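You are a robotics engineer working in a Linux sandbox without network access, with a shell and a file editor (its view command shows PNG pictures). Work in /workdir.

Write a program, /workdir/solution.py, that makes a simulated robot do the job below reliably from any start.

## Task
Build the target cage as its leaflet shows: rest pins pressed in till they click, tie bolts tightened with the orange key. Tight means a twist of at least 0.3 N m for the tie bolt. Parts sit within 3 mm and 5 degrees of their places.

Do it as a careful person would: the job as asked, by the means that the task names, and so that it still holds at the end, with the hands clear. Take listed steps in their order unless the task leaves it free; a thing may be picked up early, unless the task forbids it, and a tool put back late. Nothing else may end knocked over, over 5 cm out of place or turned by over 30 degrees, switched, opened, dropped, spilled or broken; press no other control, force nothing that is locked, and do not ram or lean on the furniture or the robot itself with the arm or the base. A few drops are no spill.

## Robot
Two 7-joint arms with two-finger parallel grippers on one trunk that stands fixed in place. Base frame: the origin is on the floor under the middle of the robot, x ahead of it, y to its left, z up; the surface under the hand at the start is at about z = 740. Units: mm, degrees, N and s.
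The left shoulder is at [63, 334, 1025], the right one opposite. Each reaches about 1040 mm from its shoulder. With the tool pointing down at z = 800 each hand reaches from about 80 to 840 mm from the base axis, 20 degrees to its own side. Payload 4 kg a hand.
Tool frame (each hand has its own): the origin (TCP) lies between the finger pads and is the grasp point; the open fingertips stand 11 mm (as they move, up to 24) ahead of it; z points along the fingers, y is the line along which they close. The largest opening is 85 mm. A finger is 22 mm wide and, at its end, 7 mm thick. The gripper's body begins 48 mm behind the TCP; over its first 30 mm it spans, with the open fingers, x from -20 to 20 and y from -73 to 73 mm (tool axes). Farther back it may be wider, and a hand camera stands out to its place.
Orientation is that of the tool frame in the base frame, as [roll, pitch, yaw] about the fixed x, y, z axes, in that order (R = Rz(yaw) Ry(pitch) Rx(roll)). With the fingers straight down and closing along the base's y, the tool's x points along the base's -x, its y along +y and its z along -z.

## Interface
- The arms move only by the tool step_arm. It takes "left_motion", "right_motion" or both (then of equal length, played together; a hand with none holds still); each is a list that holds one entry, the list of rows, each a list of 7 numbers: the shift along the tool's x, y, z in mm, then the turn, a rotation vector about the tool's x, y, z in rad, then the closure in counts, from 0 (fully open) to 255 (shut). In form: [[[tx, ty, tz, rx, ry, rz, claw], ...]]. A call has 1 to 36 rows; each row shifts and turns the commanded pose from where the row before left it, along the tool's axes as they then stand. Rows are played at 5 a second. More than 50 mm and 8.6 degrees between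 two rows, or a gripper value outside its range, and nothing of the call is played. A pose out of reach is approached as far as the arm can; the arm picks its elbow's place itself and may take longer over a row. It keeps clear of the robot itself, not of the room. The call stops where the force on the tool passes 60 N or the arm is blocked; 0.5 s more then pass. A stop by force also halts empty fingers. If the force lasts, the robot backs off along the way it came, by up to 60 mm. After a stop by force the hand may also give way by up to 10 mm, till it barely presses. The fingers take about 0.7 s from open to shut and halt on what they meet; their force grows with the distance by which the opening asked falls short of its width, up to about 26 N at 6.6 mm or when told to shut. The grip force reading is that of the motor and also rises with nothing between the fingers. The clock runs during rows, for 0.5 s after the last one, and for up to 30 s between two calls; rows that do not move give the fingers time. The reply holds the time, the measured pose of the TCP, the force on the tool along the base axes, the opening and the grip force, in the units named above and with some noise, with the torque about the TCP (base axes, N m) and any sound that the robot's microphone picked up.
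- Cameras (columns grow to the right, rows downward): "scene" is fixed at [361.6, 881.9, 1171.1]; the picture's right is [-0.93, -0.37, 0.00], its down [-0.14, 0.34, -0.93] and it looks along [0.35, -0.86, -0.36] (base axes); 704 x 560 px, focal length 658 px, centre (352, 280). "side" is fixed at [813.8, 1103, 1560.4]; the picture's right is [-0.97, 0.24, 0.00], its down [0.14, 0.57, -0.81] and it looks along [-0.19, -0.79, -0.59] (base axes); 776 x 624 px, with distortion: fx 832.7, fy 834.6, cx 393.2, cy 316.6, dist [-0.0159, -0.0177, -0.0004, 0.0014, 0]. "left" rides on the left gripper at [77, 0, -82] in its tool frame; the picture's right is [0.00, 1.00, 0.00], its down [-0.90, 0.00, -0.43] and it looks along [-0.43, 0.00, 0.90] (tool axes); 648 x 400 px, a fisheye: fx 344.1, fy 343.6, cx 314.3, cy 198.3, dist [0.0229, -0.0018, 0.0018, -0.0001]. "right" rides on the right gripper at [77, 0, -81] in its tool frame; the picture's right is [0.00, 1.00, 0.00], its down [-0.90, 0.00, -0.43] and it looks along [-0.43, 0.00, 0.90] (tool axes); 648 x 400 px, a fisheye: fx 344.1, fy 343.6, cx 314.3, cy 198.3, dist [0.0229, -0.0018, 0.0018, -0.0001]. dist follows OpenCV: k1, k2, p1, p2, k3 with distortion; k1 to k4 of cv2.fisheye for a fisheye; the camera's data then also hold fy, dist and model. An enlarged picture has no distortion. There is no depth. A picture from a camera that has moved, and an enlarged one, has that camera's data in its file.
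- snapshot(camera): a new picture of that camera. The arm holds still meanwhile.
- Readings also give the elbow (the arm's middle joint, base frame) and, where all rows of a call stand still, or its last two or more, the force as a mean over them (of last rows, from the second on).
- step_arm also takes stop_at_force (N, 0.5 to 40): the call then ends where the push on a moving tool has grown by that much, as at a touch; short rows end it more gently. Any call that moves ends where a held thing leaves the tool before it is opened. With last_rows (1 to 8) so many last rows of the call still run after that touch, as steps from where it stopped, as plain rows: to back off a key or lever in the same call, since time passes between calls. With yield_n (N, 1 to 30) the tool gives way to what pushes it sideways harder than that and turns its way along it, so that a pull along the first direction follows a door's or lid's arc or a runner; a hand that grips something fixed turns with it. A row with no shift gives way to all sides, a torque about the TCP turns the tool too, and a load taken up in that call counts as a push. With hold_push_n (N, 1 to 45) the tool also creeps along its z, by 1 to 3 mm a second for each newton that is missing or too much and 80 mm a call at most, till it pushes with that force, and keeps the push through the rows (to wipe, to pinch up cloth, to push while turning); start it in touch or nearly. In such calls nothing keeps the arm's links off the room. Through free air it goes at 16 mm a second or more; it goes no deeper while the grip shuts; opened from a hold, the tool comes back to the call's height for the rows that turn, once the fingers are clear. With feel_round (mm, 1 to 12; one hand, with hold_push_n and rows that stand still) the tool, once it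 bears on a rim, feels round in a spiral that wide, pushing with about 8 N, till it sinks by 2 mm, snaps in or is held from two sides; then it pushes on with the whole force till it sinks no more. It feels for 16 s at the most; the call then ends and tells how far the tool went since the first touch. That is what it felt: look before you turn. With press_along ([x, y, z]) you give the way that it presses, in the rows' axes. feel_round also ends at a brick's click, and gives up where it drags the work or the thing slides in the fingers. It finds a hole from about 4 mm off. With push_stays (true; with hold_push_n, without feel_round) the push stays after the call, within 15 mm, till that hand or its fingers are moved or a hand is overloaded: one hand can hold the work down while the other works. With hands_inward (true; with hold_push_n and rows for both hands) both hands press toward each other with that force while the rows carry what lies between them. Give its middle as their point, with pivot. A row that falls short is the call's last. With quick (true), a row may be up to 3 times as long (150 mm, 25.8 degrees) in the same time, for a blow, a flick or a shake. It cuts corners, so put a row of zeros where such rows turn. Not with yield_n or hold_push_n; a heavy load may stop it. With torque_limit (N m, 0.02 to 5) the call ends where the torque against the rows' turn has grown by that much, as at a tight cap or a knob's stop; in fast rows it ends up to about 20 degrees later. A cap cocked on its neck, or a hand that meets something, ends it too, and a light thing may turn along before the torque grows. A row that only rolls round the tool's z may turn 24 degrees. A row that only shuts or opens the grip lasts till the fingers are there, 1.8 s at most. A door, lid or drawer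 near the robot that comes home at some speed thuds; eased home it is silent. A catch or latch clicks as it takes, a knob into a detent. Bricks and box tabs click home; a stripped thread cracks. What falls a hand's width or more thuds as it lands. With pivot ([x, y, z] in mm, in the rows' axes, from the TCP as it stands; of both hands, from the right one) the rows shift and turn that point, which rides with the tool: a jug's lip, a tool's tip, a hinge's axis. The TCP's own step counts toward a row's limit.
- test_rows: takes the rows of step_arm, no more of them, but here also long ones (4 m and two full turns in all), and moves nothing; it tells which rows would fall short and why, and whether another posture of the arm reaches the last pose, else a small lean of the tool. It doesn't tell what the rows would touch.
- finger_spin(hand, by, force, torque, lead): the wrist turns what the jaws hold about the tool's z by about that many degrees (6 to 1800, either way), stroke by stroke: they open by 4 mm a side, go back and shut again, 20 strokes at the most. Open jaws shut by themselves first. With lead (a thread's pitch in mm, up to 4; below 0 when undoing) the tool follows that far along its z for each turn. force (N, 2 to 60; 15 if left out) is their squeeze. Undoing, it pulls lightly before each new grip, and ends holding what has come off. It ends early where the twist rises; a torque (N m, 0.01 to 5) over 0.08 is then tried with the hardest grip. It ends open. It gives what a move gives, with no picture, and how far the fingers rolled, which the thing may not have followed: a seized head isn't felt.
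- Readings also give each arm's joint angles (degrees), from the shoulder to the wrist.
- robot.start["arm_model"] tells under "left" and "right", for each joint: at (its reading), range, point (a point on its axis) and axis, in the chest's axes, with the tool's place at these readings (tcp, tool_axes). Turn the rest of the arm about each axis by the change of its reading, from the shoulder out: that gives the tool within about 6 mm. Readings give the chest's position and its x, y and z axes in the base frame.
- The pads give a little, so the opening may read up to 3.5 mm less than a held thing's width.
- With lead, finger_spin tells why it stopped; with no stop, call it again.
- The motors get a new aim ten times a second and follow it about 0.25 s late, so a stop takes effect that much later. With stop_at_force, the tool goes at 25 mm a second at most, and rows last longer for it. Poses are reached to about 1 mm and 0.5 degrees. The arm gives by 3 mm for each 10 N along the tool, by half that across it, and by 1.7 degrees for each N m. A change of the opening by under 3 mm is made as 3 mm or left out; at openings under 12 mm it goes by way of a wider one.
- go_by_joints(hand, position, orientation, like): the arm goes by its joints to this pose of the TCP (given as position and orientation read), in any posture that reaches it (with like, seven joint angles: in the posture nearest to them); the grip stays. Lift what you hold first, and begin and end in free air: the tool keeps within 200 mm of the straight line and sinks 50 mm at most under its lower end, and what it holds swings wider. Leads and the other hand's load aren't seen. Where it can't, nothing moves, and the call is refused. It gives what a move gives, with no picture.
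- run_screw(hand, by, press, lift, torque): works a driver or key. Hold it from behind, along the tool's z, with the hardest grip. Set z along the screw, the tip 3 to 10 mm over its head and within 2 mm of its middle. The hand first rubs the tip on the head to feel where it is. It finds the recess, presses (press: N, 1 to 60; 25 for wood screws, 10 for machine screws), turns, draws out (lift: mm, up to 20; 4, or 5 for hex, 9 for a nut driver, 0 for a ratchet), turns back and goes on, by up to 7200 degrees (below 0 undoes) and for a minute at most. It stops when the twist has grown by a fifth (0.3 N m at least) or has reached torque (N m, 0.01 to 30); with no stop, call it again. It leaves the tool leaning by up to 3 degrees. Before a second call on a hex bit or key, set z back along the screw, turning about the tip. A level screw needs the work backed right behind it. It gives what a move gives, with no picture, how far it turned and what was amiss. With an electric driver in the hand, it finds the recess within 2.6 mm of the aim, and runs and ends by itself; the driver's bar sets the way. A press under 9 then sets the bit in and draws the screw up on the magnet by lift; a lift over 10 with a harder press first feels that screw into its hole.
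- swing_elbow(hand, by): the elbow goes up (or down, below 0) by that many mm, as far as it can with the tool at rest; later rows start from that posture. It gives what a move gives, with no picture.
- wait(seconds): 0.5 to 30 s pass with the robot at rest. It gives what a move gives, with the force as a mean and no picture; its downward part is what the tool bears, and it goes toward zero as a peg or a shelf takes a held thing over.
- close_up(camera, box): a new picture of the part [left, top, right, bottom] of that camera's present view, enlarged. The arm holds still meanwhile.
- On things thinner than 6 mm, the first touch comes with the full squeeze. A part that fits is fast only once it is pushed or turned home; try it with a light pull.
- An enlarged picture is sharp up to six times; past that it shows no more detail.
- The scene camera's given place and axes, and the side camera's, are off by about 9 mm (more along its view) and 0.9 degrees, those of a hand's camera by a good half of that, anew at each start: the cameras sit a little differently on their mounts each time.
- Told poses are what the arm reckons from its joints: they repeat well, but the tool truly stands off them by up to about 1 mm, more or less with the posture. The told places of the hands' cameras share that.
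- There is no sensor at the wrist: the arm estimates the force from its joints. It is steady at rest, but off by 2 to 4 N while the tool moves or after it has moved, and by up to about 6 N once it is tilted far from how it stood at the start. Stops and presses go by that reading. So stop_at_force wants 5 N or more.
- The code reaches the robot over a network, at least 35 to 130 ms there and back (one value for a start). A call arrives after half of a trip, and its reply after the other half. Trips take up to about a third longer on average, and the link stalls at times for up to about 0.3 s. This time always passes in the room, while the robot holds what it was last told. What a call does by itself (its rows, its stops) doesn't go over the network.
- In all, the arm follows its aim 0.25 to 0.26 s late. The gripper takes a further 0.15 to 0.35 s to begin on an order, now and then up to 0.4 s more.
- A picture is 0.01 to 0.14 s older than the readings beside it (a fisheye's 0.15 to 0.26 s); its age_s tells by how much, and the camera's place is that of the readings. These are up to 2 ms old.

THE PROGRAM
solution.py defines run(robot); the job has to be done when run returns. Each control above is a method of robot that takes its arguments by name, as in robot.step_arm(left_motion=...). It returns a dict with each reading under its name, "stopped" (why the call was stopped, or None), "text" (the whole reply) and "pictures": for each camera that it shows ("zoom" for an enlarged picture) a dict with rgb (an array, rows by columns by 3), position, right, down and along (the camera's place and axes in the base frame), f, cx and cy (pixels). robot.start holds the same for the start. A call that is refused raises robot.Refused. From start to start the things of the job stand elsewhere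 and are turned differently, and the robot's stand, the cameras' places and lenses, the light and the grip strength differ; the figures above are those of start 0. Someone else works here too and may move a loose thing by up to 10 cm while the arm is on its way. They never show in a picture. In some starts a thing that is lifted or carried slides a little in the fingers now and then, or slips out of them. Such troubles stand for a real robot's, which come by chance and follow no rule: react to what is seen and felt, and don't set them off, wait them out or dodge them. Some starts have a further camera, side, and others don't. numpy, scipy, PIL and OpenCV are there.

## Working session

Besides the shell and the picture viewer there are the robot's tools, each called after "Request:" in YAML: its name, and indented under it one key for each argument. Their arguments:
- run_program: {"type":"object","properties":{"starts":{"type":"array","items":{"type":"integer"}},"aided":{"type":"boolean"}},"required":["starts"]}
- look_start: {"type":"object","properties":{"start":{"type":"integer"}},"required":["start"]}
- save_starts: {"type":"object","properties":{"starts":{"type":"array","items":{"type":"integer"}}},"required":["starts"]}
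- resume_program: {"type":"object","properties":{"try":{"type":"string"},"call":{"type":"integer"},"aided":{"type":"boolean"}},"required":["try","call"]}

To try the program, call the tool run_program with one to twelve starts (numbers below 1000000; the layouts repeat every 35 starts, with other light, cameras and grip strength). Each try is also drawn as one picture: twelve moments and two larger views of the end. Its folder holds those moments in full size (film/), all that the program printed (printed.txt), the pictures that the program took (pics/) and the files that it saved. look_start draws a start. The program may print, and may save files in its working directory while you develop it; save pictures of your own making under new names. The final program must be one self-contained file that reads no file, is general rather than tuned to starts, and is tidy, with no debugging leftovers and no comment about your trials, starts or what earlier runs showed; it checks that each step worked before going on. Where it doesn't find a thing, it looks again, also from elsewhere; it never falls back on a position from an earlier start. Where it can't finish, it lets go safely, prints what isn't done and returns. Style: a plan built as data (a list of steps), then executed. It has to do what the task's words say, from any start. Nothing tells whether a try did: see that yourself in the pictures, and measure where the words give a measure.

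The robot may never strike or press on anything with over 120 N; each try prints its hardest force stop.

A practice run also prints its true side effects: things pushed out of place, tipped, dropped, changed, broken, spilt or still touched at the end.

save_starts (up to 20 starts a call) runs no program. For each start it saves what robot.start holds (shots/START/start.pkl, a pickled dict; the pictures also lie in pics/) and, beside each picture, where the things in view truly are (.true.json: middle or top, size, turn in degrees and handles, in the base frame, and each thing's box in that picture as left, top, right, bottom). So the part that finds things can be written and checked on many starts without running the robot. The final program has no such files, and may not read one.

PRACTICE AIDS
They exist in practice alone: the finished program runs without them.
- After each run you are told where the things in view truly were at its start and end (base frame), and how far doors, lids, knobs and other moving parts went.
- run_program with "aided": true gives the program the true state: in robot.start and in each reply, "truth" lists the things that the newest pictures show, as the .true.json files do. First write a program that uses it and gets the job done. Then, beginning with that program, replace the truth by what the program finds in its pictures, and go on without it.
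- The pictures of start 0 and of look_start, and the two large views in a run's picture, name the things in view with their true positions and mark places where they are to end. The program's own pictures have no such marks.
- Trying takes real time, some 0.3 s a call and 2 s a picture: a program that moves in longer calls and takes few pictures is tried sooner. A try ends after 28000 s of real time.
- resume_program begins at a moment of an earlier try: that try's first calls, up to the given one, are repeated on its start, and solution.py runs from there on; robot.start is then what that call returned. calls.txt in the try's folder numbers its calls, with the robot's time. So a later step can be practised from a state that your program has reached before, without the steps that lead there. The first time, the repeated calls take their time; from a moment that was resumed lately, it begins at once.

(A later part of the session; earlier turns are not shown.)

```bash
cd /workdir; cat src/i_looking.py src/h_moves.py
```

```text
# ---------------------------------------------------------------- moving about and looking

# Spots to look at, from the plate's middle (outward, left), with the hand's turn from outward and its tilt.
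SURVEY = [(-170, -130, 0, 25), (-20, -190, -45, 25), (30, -20, 0, 50), (-20, -20, 70, 45), (-130, 30, 55, 20),
          (-190, 190, 0, 25), (-10, 130, -70, 45), (110, 230, 0, 45), (-10, 260, 45, 25), (-100, 90, -50, 15)]
WIDER_SURVEY = [(160, 300, 25, 55), (-120, 300, -60, 35), (60, 140, 30, 35), (-250, 60, 0, 10), (-200, -220, 50, 35),
                (60, -250, 10, 50), (90, 20, -45, 40), (-60, 420, 0, 35), (170, 420, -20, 50), (-80, -330, -20, 30)]
# Views of the plate by which a camera is seated: the turns and tilts that will do for each.
FAR_SIGHTS = [((-80, -60, -40), (25, 15, 35)), ((-30, -10), (35, 25)), ((0, 15, -15), (55, 48)),
              ((30, 10, -10), (0, 10, 20)), ((80, 60, 40), (25, 15, 35))]
CLOSE_SIGHTS = [((-85, -65, -45, -25), (20, 30, 10)), ((0, 15, -15), (50, 40)), ((85, 65, 45, 25), (20, 30, 10))]
LOWEST_TRAVEL = 68.0


class Lookout:
    """Moves the arms through free air and keeps the bench up to date with what their cameras show."""

    def __init__(self, robot):
        self.robot, self.bench = robot, Bench()
        self.arms = [Arm(robot, "right"), Arm(robot, "left")]
        self.usable, self.active, self.home = self.arms, None, None
        self.focus, self.is_sure = None, False      # where the work was last, and whether all is known since

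    def relief(self, without=()):
        """With room for the things that are still to be found."""
        return self.bench.relief(without, [Thing(UNSEEN, self.bench_frame())] * bool(self.lacking()))

    def bench_frame(self):
        """On the table where the plate first stood, x pointing away from the robot."""
        return upright((*self.home[:2, 3], self.bench.table), azimuth(self.home[:3, 3]))

    def way_to(self, arm, goal, opening):
        points = hand_points(max(opening, arm.opening), min(opening, arm.opening))
        if arm.load:
            points = np.vstack([points, carry(arm.held, arm.load.kind.shape.skin(7.0))])
        way = route(arm, arm.aim, goal, self.relief([arm.load]), points, self.bench.table + LOWEST_TRAVEL)
        return way and way[1]

    def call_on(self, arm):
        if self.active is not arm:
            self.park(next(other for other in self.arms if other is not arm))
            self.active = arm

    def can_reach(self, arm, goal, opening, onward=()):
        """The way to the goal, if the arm can follow it and then the onward poses; it unwinds the arm if that helps."""
        if not self.way_to(arm, goal, opening):
            return None
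        self.call_on(arm)
        for last_try in (not arm.is_wound, True):
            way = self.way_to(arm, goal, opening)
            if way and arm.can_follow([*way, *onward]):
                return way
            if last_try:
                return None
            self.unwind(arm)

    def travel(self, arm, goal, opening=None):
        """Goes there over all things, with the other arm out of the way; False if the arm can't."""
        way = self.can_reach(arm, goal, arm.opening if opening is None else opening)
        if not way:
            return False
        there = arm.glide(way, opening)
        if not there and not arm.reading["stopped"] and distance(arm.aim, goal) < 25:
            there = arm.glide(between(arm.aim, goal, 10, 3))
        if arm.reading["stopped"]:
            raise Trouble(f"the {arm.name} arm did not get through: {arm.reading['stopped']}")
        return there

    def park(self, arm):
        if not arm.is_resting:
            way = self.way_to(arm, arm.rest, arm.opening)
            if not (way and arm.can_follow(way) and arm.glide(way)):
                self.unwind(arm)
        if not arm.is_resting:
            raise Trouble(f"the {arm.name} arm finds no way back to its resting place")

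    def unwind(self, arm):
        """Back to the resting pose and the easy posture by the joints, from high up."""
        height = self.bench.table + 330 - arm.aim[2, 3]
        if height > 15:
            inward = level(azimuth(arm.shoulder - arm.aim[:3, 3]))
            low = raised(arm.aim, min(height, 100))
            ways = [between(arm.aim, low) + between(low, shifted(arm.aim, UP * height + inward * pull))
                    for pull in (0, 80, 160)]
            arm.glide(next(filter(arm.can_follow, ways), ways[-1]))
        if DEBUG: DEBUG("unwind", arm.name, arm.reading[arm.name + "_joint angles"], arm.aim[:3, 3])
        for outward in (None, 10, 60):
            if outward is not None:
                arm.swing_to(tool_pose(arm.shoulder + level(arm.side * outward) * 400 + UP * 130, arm.side * outward))
            if arm.swing_to(arm.rest):
                break
            if DEBUG: DEBUG("no swing", outward)

    def watch(self, arms, point, turns, tilts, span, points=None, screens=()):
        """(arm, view) of the point by the first of the arms that gets to see it; None if none does."""
        for arm in arms:
            for goal in itertools.islice(vantages(arm, point, turns, tilts, span, self.relief(), screens), 5):
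                if self.travel(arm, goal, WIDE_OPEN):
                    return arm, arm.look(points)
        return None

    def watch_spots(self, spots):
        """(arm, view) for each spot that can be seen; the arm that is out goes first."""
        points = [carry(self.bench_frame(), (x, y, 20)) for x, y, _, _ in spots]
        orders = [sorted(self.usable, key=lambda arm: np.linalg.norm(point - arm.shoulder) + arm.side * (60 - y))
                  for point, (_, y, _, _) in zip(points, spots)]
        seen = []
        for arms, point, (_, _, by, tilt) in sorted(zip(orders, points, spots),
                                                    key=lambda job: job[0][0] is not self.active):
            seen.append(self.watch(arms, point, (by, 0.7 * by, 0.4 * by), (tilt, tilt + 10, tilt + 20), 320))
        return [sight for sight in seen if sight]

    def find_plate(self):
        """Roughly, from the pictures at the start, else from where the arms can look."""
        def views():
            pictures = self.robot.start["pictures"]
            yield from (View(pictures[name]) for name in ("right", "left", "side", "scene") if name in pictures)
            for arm, heading in itertools.product(self.arms, (0, -40, 40)):
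                arm.glide(between(arm.aim, tool_pose(arm.shoulder + level(heading) * 430 + UP * 90, heading, 20)))
                yield arm.look()

        for view in views():
            T = find_fixture(self.bench, PLATE, [view], pose((550, -100, 0)), (450, 750), range(0, 360, 5), slack=5)
            if T is not None:
                self.home = self.bench.add(PLATE, T).pose
                self.usable = [arm for arm in self.arms if np.linalg.norm((T[:3, 3] - arm.shoulder)[:2]) < 900]
                return
        raise Trouble("the base plate is not to be seen")

    def sight_plate(self, arm, turns, tilts, span):
        """(view, fit) of the bare plate, or None."""
        plate = self.bench.the(PLATE)
        yaws = yaw_of(plate.pose) + np.arange(-44, 45, 4)
        sight = self.watch([arm], plate.pose[:3, 3], turns, tilts, span, carry(plate.pose, 1.15 * PLATE.shape.hull))
        if sight is None:
            return None
        view, screens = sight[1], self.bench.screens([plate])
        T = find_fixture(self.bench, PLATE, [view], plate.pose, (170, 130), yaws, slack=4)
        if T is not None:
            fit = fit_shape(PLATE.shape, T, [view], spread(6, 10, 1, 3), 6.0, screens)
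            fit = fit_shape(PLATE.shape, fit.pose, [view], spread(10, 10, 2, 5), 2.0, screens)
            if DEBUG: DEBUG("sight", fit)
            if fit.merit > 0.7 and fit.count > 150:
                return view, fit
        T = find_fixture(self.bench, PLATE, [arm.look()], plate.pose, (260, 220), yaws, slack=4)
        plate.pose = plate.pose if T is None else T
        return None

    def seat_camera(self, arm, sights, span):
        """Works out how the arm's camera sits; gives the plate's pose as this arm finds it, or None."""
        sightings = []
        for _ in range(2):
            sightings += filter(None, [self.sight_plate(arm, turns, tilts, span) for turns, tilts in sights])
            while len(sightings) > len(sights) // 2 + 0.5:
                correction, mounting, T, discords = solve_mounting(sightings, arm.mounting)
                if DEBUG: DEBUG("seat", arm, correction, T, discords)
                if max(discords) < 8:
                    arm.mount, arm.mounting = arm.mount @ correction, mounting
                    return T
                del sightings[int(np.argmax(discords))]
        return None

    def seat_cameras(self, sights, span):
        """Seats the cameras and makes the arms agree on the plate's place; gives the arms for which that worked."""
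        plate, seated = self.bench.the(PLATE), []
        for arm in sorted(self.usable, key=lambda arm: arm is not self.active):
            T = self.seat_camera(arm, sights, span)
            if T is None:
                continue
            if seated and distance(plate.pose, T) < 6:
                arm.shift_frame(plate.pose[:3, 3] - T[:3, 3])
            else:
                plate.pose, self.bench.table = upright(T[:3, 3], yaw_of(T)), T[2, 3] - PLATE_THICKNESS
            seated.append(arm)
        return seated

    def survey(self):
        """Finds all things, and how the cameras sit on the hands."""
        self.bench = Bench()
        self.find_plate()
        for arm in self.arms:
            self.unwind(arm)
        self.usable = self.seat_cameras(FAR_SIGHTS, 300)
        if not self.usable:
            raise Trouble("no camera gets a good view of the plate")
        views = [view for _, view in self.watch_spots(SURVEY)]
        self.search(views, WIDER_SURVEY)
        self.seat_cameras(CLOSE_SIGHTS, 185)
        self.home = self.bench.the(PLATE).pose
        flat = [thing for thing in self.bench.things if thing.kind in (PLATE, RACK, STAND, LONG_BAR, SHORT_BAR)]
        footprints = np.vstack([carry(thing.pose, thing.kind.shape.hull)[:, :2] for thing in flat])
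        self.bench.border = ConvexHull(footprints).equations
        self.is_sure = True

    def has_surveyed(self):
        return self.bench.border is not None

    def lacking(self):
        return [kind for kind in (RACK, LEAFLET, *PARTS) if self.bench.missing(kind)]

    def search(self, views, spots, point=None):
        """Goes over the views, and then over more and more of the spots, till nothing is missing.

        The spots near the point come first; without one, those near where the missing thing belongs.
        """
        review(self.bench, views, self.bench_frame(), False)
        if self.lacking():
            review(self.bench, views, self.bench_frame(), True)
        while self.lacking() and spots:
            keepers = [thing for thing in self.bench.all(RACK) + self.bench.all(STAND)
                       if self.lacking()[0] in dict(thing.kind.holes)]
            near = point if point is not None else (keepers[0].pose if keepers else self.home)[:3, 3]
            near = carry(inverse(self.bench_frame()), near)[:2]
            spots = sorted(spots, key=lambda spot: np.linalg.norm(spot[:2] - near))
            views, spots = views + [view for _, view in self.watch_spots(spots[:4])], spots[4:]
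            review(self.bench, views, self.bench_frame(), True)
        if self.lacking():
            raise Trouble("not to be found: " + ", ".join(kind.name for kind in self.lacking()))

    def look_again(self, point):
        """After a surprise: looks round the point, and farther if anything is missing then."""
        arms = sorted(self.usable, key=lambda arm: arm is not self.active)
        x, y, _ = carry(inverse(self.bench_frame()), point)
        point = carry(self.bench_frame(), (min(x, 110), y, 25))
        sights = [self.watch(arms, point, (by, 0.6 * by, 0.3 * by), (tilt, tilt + 12, tilt + 24), 280)
                  for by, tilt in ((-65, 35), (0, 45), (0, 10), (65, 35))]
        self.search([view for _, view in filter(None, sights)], SURVEY + WIDER_SURVEY, point)
        self.is_sure = True


# ---------------------------------------------------------------- choosing how to take and put a part

TILTS = np.arange(-35.0, 66, 5)
ROOM_COSTS = (np.inf, 1.5, 0.3, 0.0)
TAKE_PLAY, NARROW_PLAY, RELEASE_PLAY = 12, 6, 9       # by how much the fingers stand wider than the part


@dataclass
class Hold:
    """A way to take a part: the grip, the hand's turn from it, its tilt, and how far the pads are off its point."""
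    grip: Grip
    way: float
    tilt: float
    shift: float = 0.0

    def tool(self, kind, T):
        """The tool's pose for a part at T: the pads as deep as its floor allows. None if that is too little."""
        point = carry(T, self.grip.point)
        headroom = self.grip.headroom or point[2] - lowest(kind, T) - 2.0
        cos, sin = np.cos(np.radians(self.tilt)), np.sin(np.radians(self.tilt))
        side = 11 - (11 - np.clip(1.5 * headroom / (cos + abs(sin)), 5, 11)) * min(1.0, abs(self.tilt) / 15)
        depth = min(11.0, (headroom - side * abs(sin)) / cos)
        pads = pose((np.sign(sin) * (side - 11) + self.shift, 0, finger_tip(self.grip.width) - depth))
        heading = azimuth(T[:3, :3] @ self.grip.across) + self.way
        return tool_pose(point, heading, self.tilt) @ inverse(pads) if depth > 2.2 else None

    def held(self, T, tool):
        """The part's pose in the tool frame, once the pads have squared it."""
        local = inverse(tool) @ T
        across, point = local[:3, :3] @ self.grip.across, carry(local, self.grip.point)
        squaring = twisted(np.eye(4), np.r_[0, 0, 0, np.cross(across, (0, np.sign(across[1]), 0))])
        return pose(point * (1, 0, 1)) @ squaring @ inverse(pose(point)) @ local


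@dataclass
class Move:
    cost: float
    arm: Arm
    thing: Thing
    hold: Hold
    take: np.ndarray
    place: tuple
    put: np.ndarray
    opening: float      # on the way to the part


def pose_of(place):
    """A place is a holder and a pose that counts from it, or None and a pose in the base frame."""
    holder, local = place
    return local if holder is None else holder.pose @ local


def ways_to_take(kind, T, tilts=TILTS):
    """(hold, tool pose, pose in the hand) for a part at T."""
    return known_ways(kind, T.tobytes(), tuple(tilts))


@functools.lru_cache(64)
def known_ways(kind, pose_bytes, tilts):
    T, ways, slack = np.frombuffer(pose_bytes).reshape(4, 4), [], 0.14 if kind.is_round else 0.28
    grips = [grip for grip in kind.grips
             if abs(T[2, :3] @ grip.across) < slack and grip.leans[0] <= off_plumb(T) <= grip.leans[1]]
    for hold in itertools.starmap(Hold, itertools.product(grips, (90, -90), tilts)):
        tool = hold.tool(kind, T)
        if tool is not None and fits_in_hand(kind, held := hold.held(T, tool)):
            ways.append((hold, tool, held))
    return ways


def fits_in_hand(kind, held):
    x, _, z = carry(held, kind.shape.skin(7.0)).T
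    return np.all(z > np.maximum(-72, -22 - 0.8 * np.maximum(np.abs(x) - 25, 0)))


def girth(kind, held, tool, width):
    """By how much more than the width the fingers have to open to pass what stands out over them."""
    x, y, z = carry(held, kind.shape.skin(7.0)).T
    drop = (z - finger_tip(width)) / tool[2, 2]
    below = x - drop * tool[2, 0]
    over = y[(drop > 0) & (np.minimum(x, below) < 11) & (np.maximum(x, below) > -11)]
    return 2 * np.abs(over).max() - width if len(over) and np.ptp(over) > width + 4 else 0.0


def inside(things, points, margin):
    """Which of the points lie in any of the things, grown by the margin."""
    found = np.zeros(len(points), bool)
    for thing in things:
        shape, local = thing.kind.shape, carry(inverse(thing.pose), points)
        for planes, middle, radius in zip(shape.solids, shape.middles, shape.radii):
            near = np.flatnonzero(np.linalg.norm(local - middle, axis=1) < radius + abs(margin))
            found[near] |= (local[near] @ planes[:, :3].T + planes[:, 3]).max(1) < margin
    return found


def covers(bench, thing, shift=0.0):
    """The parts under which a loose part lies, or would lie after a shift."""
    points, above = carry(raised(thing.pose, 2), thing.kind.shape.skin(7.0)) + shift, thing.pose[:3, 3] + 5000 * UP
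    return [other for other in bench.parts() if other is not thing and not thing.holder and
            (under := hidden(*other.body, above, points, -1.5)).any() and not inside([other], points[under], 0).all()]


def room_cost(relief, tool, width, play):
    hand = hand_shape(round(width + play), round(width))
    if relief.gap(carry(tool, hand.hull), 0) < 0.8:
        return np.inf
    return ROOM_COSTS[relief.room(carry(tool, hand.skin(7.0)))]


def posture_costs(arm, tools, lift):
    """Strain and awkwardness of tool poses from which the hand has to rise by lift."""
    tilt = np.degrees(np.arcsin(np.clip(tools[..., 2, 0], -1, 1)))
    fit = (np.abs(tools[..., 2, 1]) < 0.3) & (tools[..., 2, 2] < -0.3) & (tilt > -40)
    lifted = tools.copy()
    lifted[..., 2, 3] += lift
    costs = np.full(fit.shape, np.inf)
    costs[fit] = np.maximum(arm.strain(tools[fit]), arm.strain(lifted[fit])) + ((tilt[fit] - 12) / 55) ** 2
    return costs + 0.25 * (np.abs(tilt - 39) < 12)


def entry_depth(relief, kind, T):
    """How far above T a part first meets what it sits in or on."""
    return max(0.0, -float(relief.gap(carry(T, kind.shape.skin(3.0)), 0)))


def moves(bench, arms, thing, places, without=(), tilts=TILTS):
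    """Ways, the best first, for the (arm, cost) pairs to bring the thing to one of the places."""
    kind, ways = thing.kind, ways_to_take(thing.kind, thing.pose, tilts)
    others = Relief(bench.table, [other for other in bench.loose() if other is not thing and other not in without])
    goals = [pose_of(place) for place in places]
    free = [k for k, goal in enumerate(goals) if others.gap(carry(raised(goal, 3), kind.shape.skin(7.0)), 0) > 0]
    if not ways or not free or set(covers(bench, thing)) - set(without):
        return
    relief = bench.relief([thing, *without])
    takes, helds = (np.array([way[k] for way in ways]) for k in (1, 2))
    puts = np.array([goals[k] for k in free])[:, None] @ np.linalg.inv(helds)
    lifts = [entry_depth(relief, kind, T) + 45 for T in (thing.pose, goals[free[0]])]
    awkward = np.array([way[0].grip.cost for way in ways])
    bounds = np.array([cost + awkward + posture_costs(arm, takes, lifts[0]) + posture_costs(arm, puts, lifts[1])
                       for arm, cost in arms])
    known, queue = {}, []

    def room(tool, w, play):
        """The cost of the room for the hand, and its opening there."""
        width = ways[w][0].grip.width
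        key = tool.round(1).tobytes(), width, play
        if key not in known:
            play += girth(kind, helds[w], tool, width)
            known[key] = room_cost(relief, tool, width, play), min(width + play, WIDE_OPEN)
        return known[key]

    for flat in np.argsort(bounds, axis=None)[:np.isfinite(bounds).sum()]:
        a, g, w = np.unravel_index(flat, bounds.shape)
        while queue and queue[0][0] <= bounds[a, g, w]:
            yield heapq.heappop(queue)[2]
        cost, opening = room(takes[w], w, TAKE_PLAY)
        if cost > 1:
            narrow_cost, narrow = room(takes[w], w, NARROW_PLAY)
            cost, opening = min((cost, opening), (narrow_cost + 0.6, narrow))
        if np.isfinite(cost):
            cost += bounds[a, g, w] + room(puts[g, w], w, RELEASE_PLAY)[0]
        if np.isfinite(cost):
            move = Move(cost, arms[a][0], thing, ways[w][0], takes[w], places[free[g]], puts[g, w], opening)
            heapq.heappush(queue, (cost, flat, move))
    yield from (entry[2] for entry in sorted(queue))


def places_at(holder, kind, local, spins=None):
    return [(holder, local @ likeness) for likeness in spins or kind.likenesses]


def free_holes(bench, kind):
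    """Places in the rack or the stand where a part of this kind can wait."""
    spins = [spin @ flip for spin in turns("z", range(0, 360, 30)) for flip in turns("x", (0, 180)) if kind is POST]
    return [place for holder in bench.all(RACK) + bench.all(STAND) for other, local in holder.kind.holes
            if other is kind and bench.occupant(holder, local) is None
            for place in places_at(holder, kind, local, spins)]


def free_spots(bench, thing, relief, count=30):
    """Places on the table or the stand, between the fixtures and away from the plate, where the thing can wait."""
    kind, plate = thing.kind, bench.the(PLATE)
    rest = kind.resting(max(kind.rests, key=lambda T: T[2, :3] @ thing.pose[2, :3]), 0)
    outline = carry(rest, kind.shape.skin(7.0)) * (1, 1, 0)
    outline = outline[::max(1, len(outline) // 60)]
    grid = plate.pose[:2, 3] + np.mgrid[-400:401:20, -400:401:20].reshape(2, -1).T
    grid = grid[bench.overhang(grid) < -15]
    options = []
    for yaw in range(0, 180, 15):
        points = carry(turn("z", yaw), outline) + np.c_[grid, np.zeros(len(grid))][:, None]
        floor = relief.height(points, 0).min(1)
        to_plate = np.maximum(np.abs(carry(inverse(plate.pose), points)[..., :2]) - (100, 55), 0)
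        to_plate = np.linalg.norm(to_plate, axis=-1).min(1)
        on_table = bench.overhang(points).max(1) < 0
        clear = sum(relief.height(points + 14 * level(angle), 2).max(1) < floor + 1 for angle in range(0, 360, 45))
        flat = (relief.height(points, 2).max(1) < floor + 1) & (floor < bench.table + STAND_THICKNESS + 1)
        usable, far = on_table & flat & (to_plate > 50), np.linalg.norm(grid - thing.pose[:2, 3], axis=1)
        costs = (8 - clear) / 3 - np.minimum(to_plate, 110) / 40 + far / 400
        options += [(costs[k], upright((*grid[k], floor[k]), yaw)) for k in np.flatnonzero(usable)]
    chosen = []
    for _, T in sorted(options, key=lambda option: option[0]):
        is_new = (distance(T, S) > 45 or abs(wrap(yaw_of(T) - yaw_of(S), 180)) > 20 for S in chosen)
        if len(chosen) < count and all(is_new):
            chosen.append(T)
    return [(None, T @ half @ rest) for T in chosen for half in turns("z", (0, 180))]
```

```bash
cd /workdir; cat src/j_handling.py
```

```text
# ---------------------------------------------------------------- taking and putting

SIGHT_HEIGHT = 14.0
FEELERS = [np.zeros(3), np.zeros(3), *(1.2 * level(np.array([0, 180, 90, 270]))),
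           *(2.2 * level(np.array([45, 225, 135, 315]))), *(3.6 * level(np.array([0, 180])))]
HOME_WITHIN = 2.5
HEADS_AND_STEMS = {BOLT: (BOLT_TOP.shape, shank_shape()), KEY: (key_shape(shaft=None), shaft_shape())}


def around(kind, T, margin=8.0):
    """Points that a picture has to take in to show the thing."""
    return np.vstack([carry(T, kind.shape.hull[::3]) + margin * np.array(way)
                      for way in itertools.product((1, -1), repeat=3)])


def hover_over(kind, T, tool):
    """The tool lifted clear of the part, which it then sees between its fingers."""
    top, tips = carry(T, kind.shape.hull)[:, 2].max(), carry(tool, hand_shape(30).hull)[:, 2].min()
    return raised(tool, np.clip(top + 14 - tips, 32, 70))


def free_fit(bench, kind, T, view, screens):
    """The fit, to one view from close by, of a part that rests about at T; it may be turned a little, or lean."""
    prior = spread(3, 0.5 if kind is PIN else 1.0, 2, 8)
    fit = max((fit_shape(kind.shape, T, [view], prior, reach, screens) for reach in (3.0, 7.0)), key=Fit.weight)
    if fit.merit > 0.82:
        return fit
    T = shifted(T, fit.pose[:3, 3] - T[:3, 3])
    middle, sight = pose(carry(T, kind.signs[0][1].hull.mean(0))), unit(T[:3, 3] - view.eye)
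    spins = turns("z", (0,) if kind.is_round and off_plumb(T) < 10 else (-7, 7, -14, 14))
    guesses = [middle @ spin @ inverse(middle) @ T for spin in spins]
    guesses += [T @ double for double in kind.doubles if kind is POST]
    fit = max(fit, best_fit(kind.shape, guesses, [view], prior, 3.0, screens), key=Fit.weight)
    if fit.merit > 0.78:
        return fit
    guesses = tipped(kind, fit.pose, (-4, 4, -12, 12, -25, 25))
    guesses += [shifted(fit.pose, sight * far) for far in (-8, -4, 4, 8)]
    other = best_fit(kind.shape, guesses, [view], spread(4, 4, 6, 10), 3.0, screens)
    sunk = bench.table - lowest(kind, other.pose)
    on_table = shifted(other.pose, sight * sunk / sight[2] * (sunk > -5))
    other = fit_shape(kind.shape, on_table, [view], prior, 2.0, screens)
    return other if other.merit > fit.merit + 0.05 and other.count > fit.count else fit


def close_fit(bench, thing, T, view):
    """As free_fit, but a pin in its hole stands plumb, and a loose part lies flat unless the view speaks against it."""
    kind, screens = thing.kind, bench.screens([thing])

    def fit_flat(T, reach):
        return fit_shape(kind.shape, T, [view], spread(3, 0.2, 0.1, 8), reach, screens)

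    if kind is PIN and thing.holder:
        fit = max((fit_flat(T, reach) for reach in (3.0, 7.0)), key=Fit.weight)
        if fit.merit > 0.6:
            return fit
    fit = free_fit(bench, kind, T, view, screens)
    flat = settled(bench, kind, fit.pose)
    if flat is None or thing.holder:
        return fit
    flat = fit_flat(flat, 3.0)
    return flat if flat.weight() > 0.9 * fit.weight() else fit


def fit_hanging(kind, T, tool, view):
    """The fit of a bolt or the key that hangs by its head and may have sunk, or swung, as its tip tells.

    The key's handle can hide the tip, so a swing only counts if the handle's outline bears it out.
    """
    head_shape, stem_shape = HEADS_AND_STEMS[kind]

    def fit_head(T, reach, sinks=(0,)):
        prior = spread(0.6 if kind is BOLT else 2.0, 1.0, 0.1, 0.1)
        return best_fit(head_shape, [raised(T, -sunk) for sunk in sinks], [view], prior, reach)

    def fit_stem(T, swing):
        T = twisted(T, np.r_[0, 0, 0, np.radians(swing) * tool[:3, 1]])
        return fit_shape(stem_shape, T, [view], known_to((0.05,) * 3, (1, 0.5, 0.3), tool[:3, :3]), 2.0)

    def stem_merit(fit):
        return (fit.support + fit.mark_support) * (fit.count > 14) - angle_between(fit.pose[:3, 2], T[:3, 2]) / 40

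    if kind is KEY:
        head, straight = (fit_head(guess, 2.0, range(0, 13, 2)) for guess in (T, aligned(T, -tool[:3, 2])))
        head = straight if straight.count > 1.08 * head.count else head
    else:
        head = fit_head(T, 2.0)
    both, stem = head, max((fit_stem(head.pose, swing) for swing in np.arange(-12, 12.1, 0.8)), key=stem_merit)
    if DEBUG: DEBUG("tip", head.merit, head.count, stem.support, stem.mark_support, stem.count)
    if stem.support > 0.75 and stem.mark_support > 0.65 and stem.count > 14:
        for _ in range(6 if kind is KEY else 0):
            both = fit_head(stem.pose, 1.5)
            stem = fit_stem(both.pose, 0)
        if DEBUG: DEBUG("both", both.count, head.count, stem.support, stem.count)
        if both.count >= 0.85 * head.count:
            return Fit(stem.pose, max(both.support, stem.support), both.mark_support, both.count)
    return head


def side_step(bench, arm, sight):
    """A shift from the sight by which the tip of a hanging bolt comes to be seen against a plain ground."""
    eye, tip = (sight @ arm.mount)[:3, 3], carry(sight @ arm.held, (0, 0, -BOLT_LENGTH))
    rim = tip + 9 * level(np.arange(0.0, 360, 60))
    ground = eye + (rim - eye) * (bench.table + 1 - eye[2]) / (rim - eye)[:, 2:]

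    def cost(step):
        clutter = sum(hidden(*body, eye + step, ground + step, 0).mean()
                      for body in bench.screens([arm.load, bench.the(PLATE)]))
        return 3 * clutter + arm.strain(shifted(sight, step)[None])[0] + np.linalg.norm(step) / 40

    return min((length * level(angle) for length in (0, 28, 38) for angle in np.arange(0.0, 360, 30)), key=cost)


def release_play(arm, tool):
    """By how much the fingers open to let go of what they hold, with the tool at this pose."""
    return min(RELEASE_PLAY + girth(arm.load.kind, arm.held, tool, arm.opening), WIDE_OPEN - arm.opening)


def differ(A, B, mm, degrees):
    return distance(A, B) > mm or np.degrees(np.linalg.norm(twist_between(A, B)[3:])) > degrees


class Handler(Lookout):
    """Takes parts and puts them in places, with a look before each and a look after."""

    def __init__(self, robot):
        super().__init__(robot)
        self.bad_takes = []

    def go(self, arm, goal, opening=None):
        if not self.travel(arm, goal, opening):
            raise Trouble(f"the {arm.name} arm can't get there")

    def is_bad(self, move):
        """Whether much the same take has gone wrong before."""
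        return any(arm is move.arm and not differ(move.take, T, 12, 14) for arm, T in self.bad_takes)

    def can_do(self, move):
        """Whether the arm can follow the whole move from where it is."""
        arm, kind, goal, width = move.arm, move.thing.kind, pose_of(move.place), move.hold.grip.width
        if self.is_bad(move):
            return False
        hover, relief = hover_over(kind, move.thing.pose, move.take), self.relief([move.thing])
        sight = raised(move.put, entry_depth(relief, kind, goal) + SIGHT_HEIGHT)
        points = np.vstack([hand_points(width), carry(inverse(move.put) @ goal, kind.shape.skin(7.0))])
        onward = route(arm, move.take, sight, relief, points, self.bench.table + LOWEST_TRAVEL)
        return bool(onward and self.can_reach(arm, hover, move.opening, [move.take, *onward[1], move.put]))

    def study(self, arm, points, holder, without):
        """Pictures of the points and of the holder, whose pose is updated; gives them and that pose as seen."""
        views = [arm.look(points)]
        if arm.load:
            self.fit_load(arm, views[0])
        if holder is None:
            return views, np.eye(4)
        views.append(arm.look(carry(holder.pose, holder.kind.shape.hull)))
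        shown = [thing for thing in self.bench.family(holder) if thing is not without and thing.kind is not PIN]
        shape = assembly(holder.kind, [(thing.kind, thing.local) for thing in shown if thing is not holder])
        prior, screens = spread(3, 0.7, 0.25, 2), self.bench.screens(shown)
        fits = (fit_shape(shape, shifted(holder.pose, shift), views, prior, 4.0, screens)
                for shift in (np.zeros(3), 9 * UP, *(9 * level(np.arange(0.0, 360, 90)))))
        fit = next(fits)
        if DEBUG: DEBUG("holder", holder.kind.name, fit.merit, fit.count, fit.shown, fit.pose[:3, 3] - holder.pose[:3, 3], yaw_of(fit.pose), lean(fit.pose), shape, fit.pose)
        wins = (fit.merit > 1.2 * rival.merit or distance(rival.pose, fit.pose) < 2 for rival in fits)
        if fit.merit > 0.55 or (fit.merit > 0.4 and all(wins)):
            holder.pose = upright((*fit.pose[:2, 3], holder.pose[2, 3]), yaw_of(fit.pose))
            return views, fit.pose
        if fit.shown > 60:
            raise Trouble(f"the {holder.kind.name} is not where it was")
        return views, holder.pose

    def fit_load(self, arm, view):
        """Finds how the thing sits in the fingers; it may have slid or swung between the pads."""
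        thing, tool = arm.load, view.screens[0][1]
        pivot = pose((0, 0, finger_tip(arm.opening) - 8))

        def best(held, swings, slides, sides, reach):
            prior = known_to((reach / 2, 1.0, reach / 2), (0.7, reach, 0.7), tool[:3, :3])
            guesses = [tool @ pose(shift) @ pivot @ turn("y", swing) @ inverse(pivot) @ held
                       for swing, *shift in itertools.product(swings, slides[:3], sides, slides)]
            return best_fit(thing.kind.shape, guesses, [view], prior, reach)

        if arm.has_by_head:
            fit = fit_hanging(thing.kind, tool @ arm.held, tool, view)
        else:
            fit = best(arm.held, [0], [0], (0, -1, 1), 1.6 if thing.kind is PIN else 2.5)
        side = (inverse(tool) @ fit.pose - arm.held)[1, 3]
        near_search = {PIN: 0.6, BOLT: 0.0, KEY: 0.0}.get(thing.kind, 0.82), (0, -6, 6), (0, -4, 4)
        wide_search = 0.6, range(-60, 61, 10), (0, -8, 8, -16, 16)
        for doubtful, swings, slides in (near_search, wide_search):
            if fit.merit < doubtful:
                other = best(arm.held, swings, slides, [side], 4.0)
                fit = other if other.merit > 0.68 and other.weight() > 1.3 * fit.weight() else fit
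        if thing.kind is POST and fit.merit < 0.7:
            others = [best(spun, [0], [0], [side], 2.5) for spun in arm.held @ turns("z", (-30, -15, 15, 30))
                      if abs(np.ptp(carry(spun, POST.shape.hull)[:, 1]) - arm.opening) < 1.6]
            fit = max([fit, *(other for other in others if other.merit > 0.7)], key=Fit.weight)
        if DEBUG: DEBUG("load", thing.kind.name, fit.merit, fit.count, twist_between(arm.held, inverse(tool) @ fit.pose) * (1, 1, 1, 57.3, 57.3, 57.3), thing.kind.shape, fit.pose)
        if fit.merit > 0.55:
            arm.held = inverse(tool) @ fit.pose
        thing.pose = tool @ arm.held

    def reach_down(self, arm, tool):
        """Lowers the empty hand to this pose by feel; the pose counts as bad until it is struck off the list."""
        self.bad_takes.append((arm, tool))
        arm.glide(between(arm.aim, raised(tool, arm.aim[2, 3] - tool[2, 3])))
        if not arm.creep(tool, TOUCH + 1, 4.0) and arm.tool[2, 3] > tool[2, 3] + 1:
            if DEBUG: DEBUG("early", arm.reading["stopped"], arm.force, arm.tool[:3, 3] - tool[:3, 3])
            arm.rise(4)
            arm.creep(tool, TOUCH + 4, 3.0)
        if arm.tool[2, 3] > tool[2, 3] + 3:
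            raise Trouble("something is in the way of the fingers")

    def grasp(self, move):
        """Shuts the fingers on the thing. False if a close look shows that it lies otherwise than the move supposed."""
        arm, thing, hold = move.arm, move.thing, move.hold
        kind, width, self.focus = thing.kind, hold.grip.width, thing.pose[:3, 3]
        self.go(arm, hover_over(kind, thing.pose, move.take), move.opening)
        fit = close_fit(self.bench, thing, thing.pose, arm.look(around(kind, thing.pose)))
        if DEBUG: DEBUG("take", kind.name, arm.name, hold.tilt, fit.merit, fit.count, twist_between(thing.pose, fit.pose) * (1, 1, 1, 57.3, 57.3, 57.3), kind.shape, fit.pose)
        if fit.merit < 0.6:
            self.bench.things.remove(thing)
            raise Trouble(f"the {kind.name} is not where it was")
        thing.pose = standing(fit.pose)
        take = hold.tool(kind, thing.pose)
        if take is None or differ(take, move.take, 6, 14) or \
                room_cost(self.relief([thing]), take, width, move.opening - width - 3) == np.inf:
            return False
        self.reach_down(arm, take)
        arm.grip(SHUT)
        if DEBUG: DEBUG("grip", arm.opening, arm.tool[:3, 3] - take[:3, 3])
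        if not -3.6 < arm.opening - width < 2.0:
            raise Trouble(f"the fingers did not get the {kind.name}")
        self.bad_takes.pop()
        arm.load, arm.held = thing, hold.held(thing.pose, arm.tool)
        return True

    def lift(self, arm):
        """Draws what the fingers hold clear of what it sits in; if it sticks, they leave it there."""
        thing, start = arm.load, arm.aim
        depth = entry_depth(self.relief([thing]), thing.kind, thing.pose)
        if not arm.creep(raised(arm.tool, depth + 5), 20, 5.0):
            self.bad_takes.append((arm, start))
            arm.creep(start, TOUCH + 4, 5.0)
            self.let_go(arm)
            raise Trouble(f"the {thing.kind.name} does not come away")
        thing.local, thing.holder, thing.seated, thing.hemmed_in = thing.pose, None, False, False

    def take(self, move):
        if self.grasp(move):
            self.lift(move.arm)
        return move.arm.load is not None

    def can_put(self, arm, place, relief):
        tool = raised(pose_of(place) @ inverse(arm.held), 2.5)
        room = room_cost(relief, tool, arm.opening, release_play(arm, tool))
        return np.isfinite(posture_costs(arm, tool[None], 30)[0] + room)

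    def hover_with(self, arm, places):
        """Brings the load over the first of the places that it can; gives that place, its depth and the side step."""
        relief = self.relief([arm.load])
        for place in itertools.islice((place for place in places if self.can_put(arm, place, relief)), 8):
            entry = entry_depth(relief, arm.load.kind, pose_of(place))
            sight = raised(pose_of(place) @ inverse(arm.held), entry + SIGHT_HEIGHT)
            aims_tip = arm.has_by_head and arm.load.kind is BOLT and place[0]
            step = side_step(self.bench, arm, sight) if aims_tip else np.zeros(3)
            if not differ(sight, arm.aim, 45 if step.any() else 20, 12):
                arm.glide(between(arm.aim, shifted(sight, step), 15, 3))
            elif not self.travel(arm, shifted(sight, step)):
                continue
            return place, entry, step
        raise Trouble(f"the {arm.load.kind.name} can't be brought to its place as it sits in the fingers")

    def put(self, arm, places):
        """Sets the load down in one of the places, the first if it can, and lets go; it feels round if need be."""
        thing, feelers = arm.load, list(FEELERS)
        for _ in range(len(FEELERS) + 4):
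            (holder, local), entry, step = self.hover_with(arm, places)
            self.focus = arm.tool[:3, 3]
            self.check_load(arm)
            _, seen = self.study(arm, around(thing.kind, arm.tool @ arm.held), holder, thing)
            tool = seen @ local @ inverse(arm.held)
            sight = raised(tool, entry + SIGHT_HEIGHT)
            is_far_off = differ(shifted(sight, step), arm.tool, 8, 2.5)
            if is_far_off or not self.can_put(arm, (holder, local), self.relief([thing])):
                continue
            if step.any():
                arm.play(between(arm.aim, sight, 15, 3))
            tool = shifted(tool, carry(turn("z", tool_angles(tool)[0]), feelers.pop(0)))
            if self.lower(arm, tool, entry, thing.kind is PIN and holder is self.bench.the(PLATE)):
                thing.holder, thing.local = holder, local
                self.let_go(arm)
                return self.inspect(arm, thing, local)
            arm.creep(raised(tool, entry + SIGHT_HEIGHT), 20, 5.0)
            if not feelers or holder is None:
                break
        raise Trouble(f"the {thing.kind.name} does not go into its place")

    def lower(self, arm, tool, entry, clicks):
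        """Lowers the load to this tool pose; False if it meets something on the way, or a pin does not click."""
        arm.heard = ""
        arm.glide(between(arm.aim, raised(tool, entry + 3), 8))
        arm.creep(raised(tool, -3), TOUCH, 2.0 if entry < 30 else 3.0)
        height = arm.tool[2, 3] - tool[2, 3]
        if DEBUG: first = height
        kind = arm.load.kind
        if height < entry - 1 if clicks else 1.5 < height < min(entry - 2.5, 9) and kind is not BOLT:
            arm.push(tool[2, 3] - np.arange(2, 27 if clicks else 7, 4))
            height = arm.tool[2, 3] - tool[2, 3]
        if DEBUG: DEBUG("lower", entry, first, height, arm.tool[:2, 3] - tool[:2, 3], arm.force, arm.heard)
        self.check_load(arm)
        if kind is PIN:
            sunk_in_fingers = np.clip(height - entry - 0.5, 0, 5)
            arm.held = inverse(arm.tool) @ raised(arm.tool @ arm.held, -sunk_in_fingers)
        return "snap" in arm.heard if clicks else height < (8 if kind is BOLT and entry > 12 else SPIGOT / 2)

    def check_load(self, arm):
        if not arm.holds():
            raise Trouble(f"the {arm.load.kind.name} has left the fingers")

    def let_go(self, arm):
        play, thing, arm.load = release_play(arm, arm.tool), arm.load, None
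        arm.play([raised(arm.aim, max(0.0, arm.tool[2, 3] - arm.aim[2, 3]))])
        arm.grip(arm.opening + play + 0.5)
        arm.glide(between(arm.aim, hover_over(thing.kind, thing.pose, arm.aim), 15))

    def inspect(self, arm, thing, local):
        """Looks whether the thing is home at this pose in its holder; if it is not, it counts as loose."""
        kind, holder = thing.kind, thing.holder
        views, seen = self.study(arm, around(kind, thing.pose), holder, thing)
        in_cage = holder is self.bench.the(PLATE)
        if in_cage:
            prior, screens = spread(1.2, 0.7 if kind is PIN else 2.0, 3, 8), self.bench.screens([thing])
            home, high = (fit_shape(kind.shape, raised(seen @ local, z), views[:1], prior, 3.5, screens)
                          for z in (0, SPIGOT))
            fit = high if high.merit > home.merit + 0.05 and kind is not BOLT else home
        else:
            fit = close_fit(self.bench, thing, seen @ local, views[0])
        error = twist_between(seen @ local, fit.pose)
        if DEBUG: DEBUG("inspect", kind.name, fit.merit, fit.count, error * (1, 1, 1, 57.3, 57.3, 57.3), kind.shape, fit.pose)
        clicked = in_cage and kind is PIN and "snap" in arm.heard
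        if fit.merit < (0.3 if clicked or (in_cage and kind is BOLT) else 0.55):
            self.bench.things.remove(thing)
            raise Trouble(f"the {kind.name} is not where it was put")
        thing.local = inverse(seen) @ fit.pose
        spin = turn("z", -np.degrees(error[5]) * np.sign(local[2, 2]) * kind.is_round)
        if clicked or (in_cage and not differ(thing.local @ spin, local, HOME_WITHIN, 4.5)):
            thing.local, thing.seated = local, True
        elif holder is None or in_cage or differ(thing.local @ spin, local, 11, 20):
            thing.local, thing.holder = standing(thing.pose), None

    def carry_out(self, choice):
        """Does a (move, the places that would do instead); False if there is no such choice."""
        if not choice:
            return False
        move, places = choice
        if self.take(move):
            move.thing.stops += move.place[0] is not self.bench.the(PLATE) and move.thing.kind is not KEY
            self.put(move.arm, [move.place, *places])
        return True

    def aside(self, thing):
        """Where the thing can wait: lists of places, the better list first."""
        return [places for places in (free_holes(self.bench, thing.kind), self.spots_for(thing)) if places]

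    def spots_for(self, thing):
        return free_spots(self.bench, thing, self.relief([thing]))

    def free_hand(self, arm):
        """Lays aside what the arm still holds, and lifts the hand clear."""
        thing = arm.load
        if thing and not arm.holds():
            self.focus, arm.load = arm.tool[:3, 3], None
            self.bench.things.remove(thing)
        for places in self.aside(thing) if arm.load else ():
            thing.pose = arm.tool @ arm.held
            with contextlib.suppress(Trouble):
                return self.put(arm, places)
            if not arm.holds():
                return self.free_hand(arm)
        if arm.load:
            self.set_down(arm)
        if arm.asked_opening == SHUT:
            arm.grip(min(max(arm.opening, 20) + TAKE_PLAY, WIDE_OPEN))
        arm.rise(40)

    def take_stock(self):
        """After a surprise: frees the hand and finds out where things now are."""
        self.free_hand(self.active)
        self.look_again(self.home[:3, 3] if self.focus is None else self.focus)

    def withdraw(self):
        """Leaves both hands empty and clear of the bench."""
        for arm in self.arms if self.home is not None else ():
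            with contextlib.suppress(Trouble, self.robot.Refused):
                if arm.asked_opening == SHUT:
                    self.free_hand(arm)
                self.park(arm)

    def set_down(self, arm):
        """Lowers the load onto a free spot as it hangs, aslant if it would topple; it then has to be found anew."""
        thing, relief = arm.load, self.relief([arm.load])
        hanging = (tool_pose(arm.tool[:3, 3], tool_angles(arm.tool)[0], 55) if arm.has_by_head else arm.tool) @ arm.held
        for _, spot in free_spots(self.bench, Thing(thing.kind, hanging), relief):
            R = spot @ inverse(hanging)
            T = turn("z", azimuth((R[0, 0] + R[1, 1], R[1, 0] - R[0, 1]))) @ hanging
            T = shifted(T, middle_of(thing.kind, spot) - middle_of(thing.kind, T))
            tool = raised(T @ inverse(arm.held), entry_depth(relief, thing.kind, T))
            if np.isfinite(room_cost(relief, raised(tool, 4), arm.opening, TAKE_PLAY) + arm.strain(tool[None])[0]) and \
                    self.travel(arm, raised(tool, 30)):
                break
        arm.creep(raised(arm.aim, self.bench.table - arm.aim[2, 3]), TOUCH, 3.0)
        self.focus, thing.pose = arm.tool[:3, 3], arm.tool @ arm.held
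        self.let_go(arm)
        self.bench.things.remove(thing)
        self.is_sure = False
```

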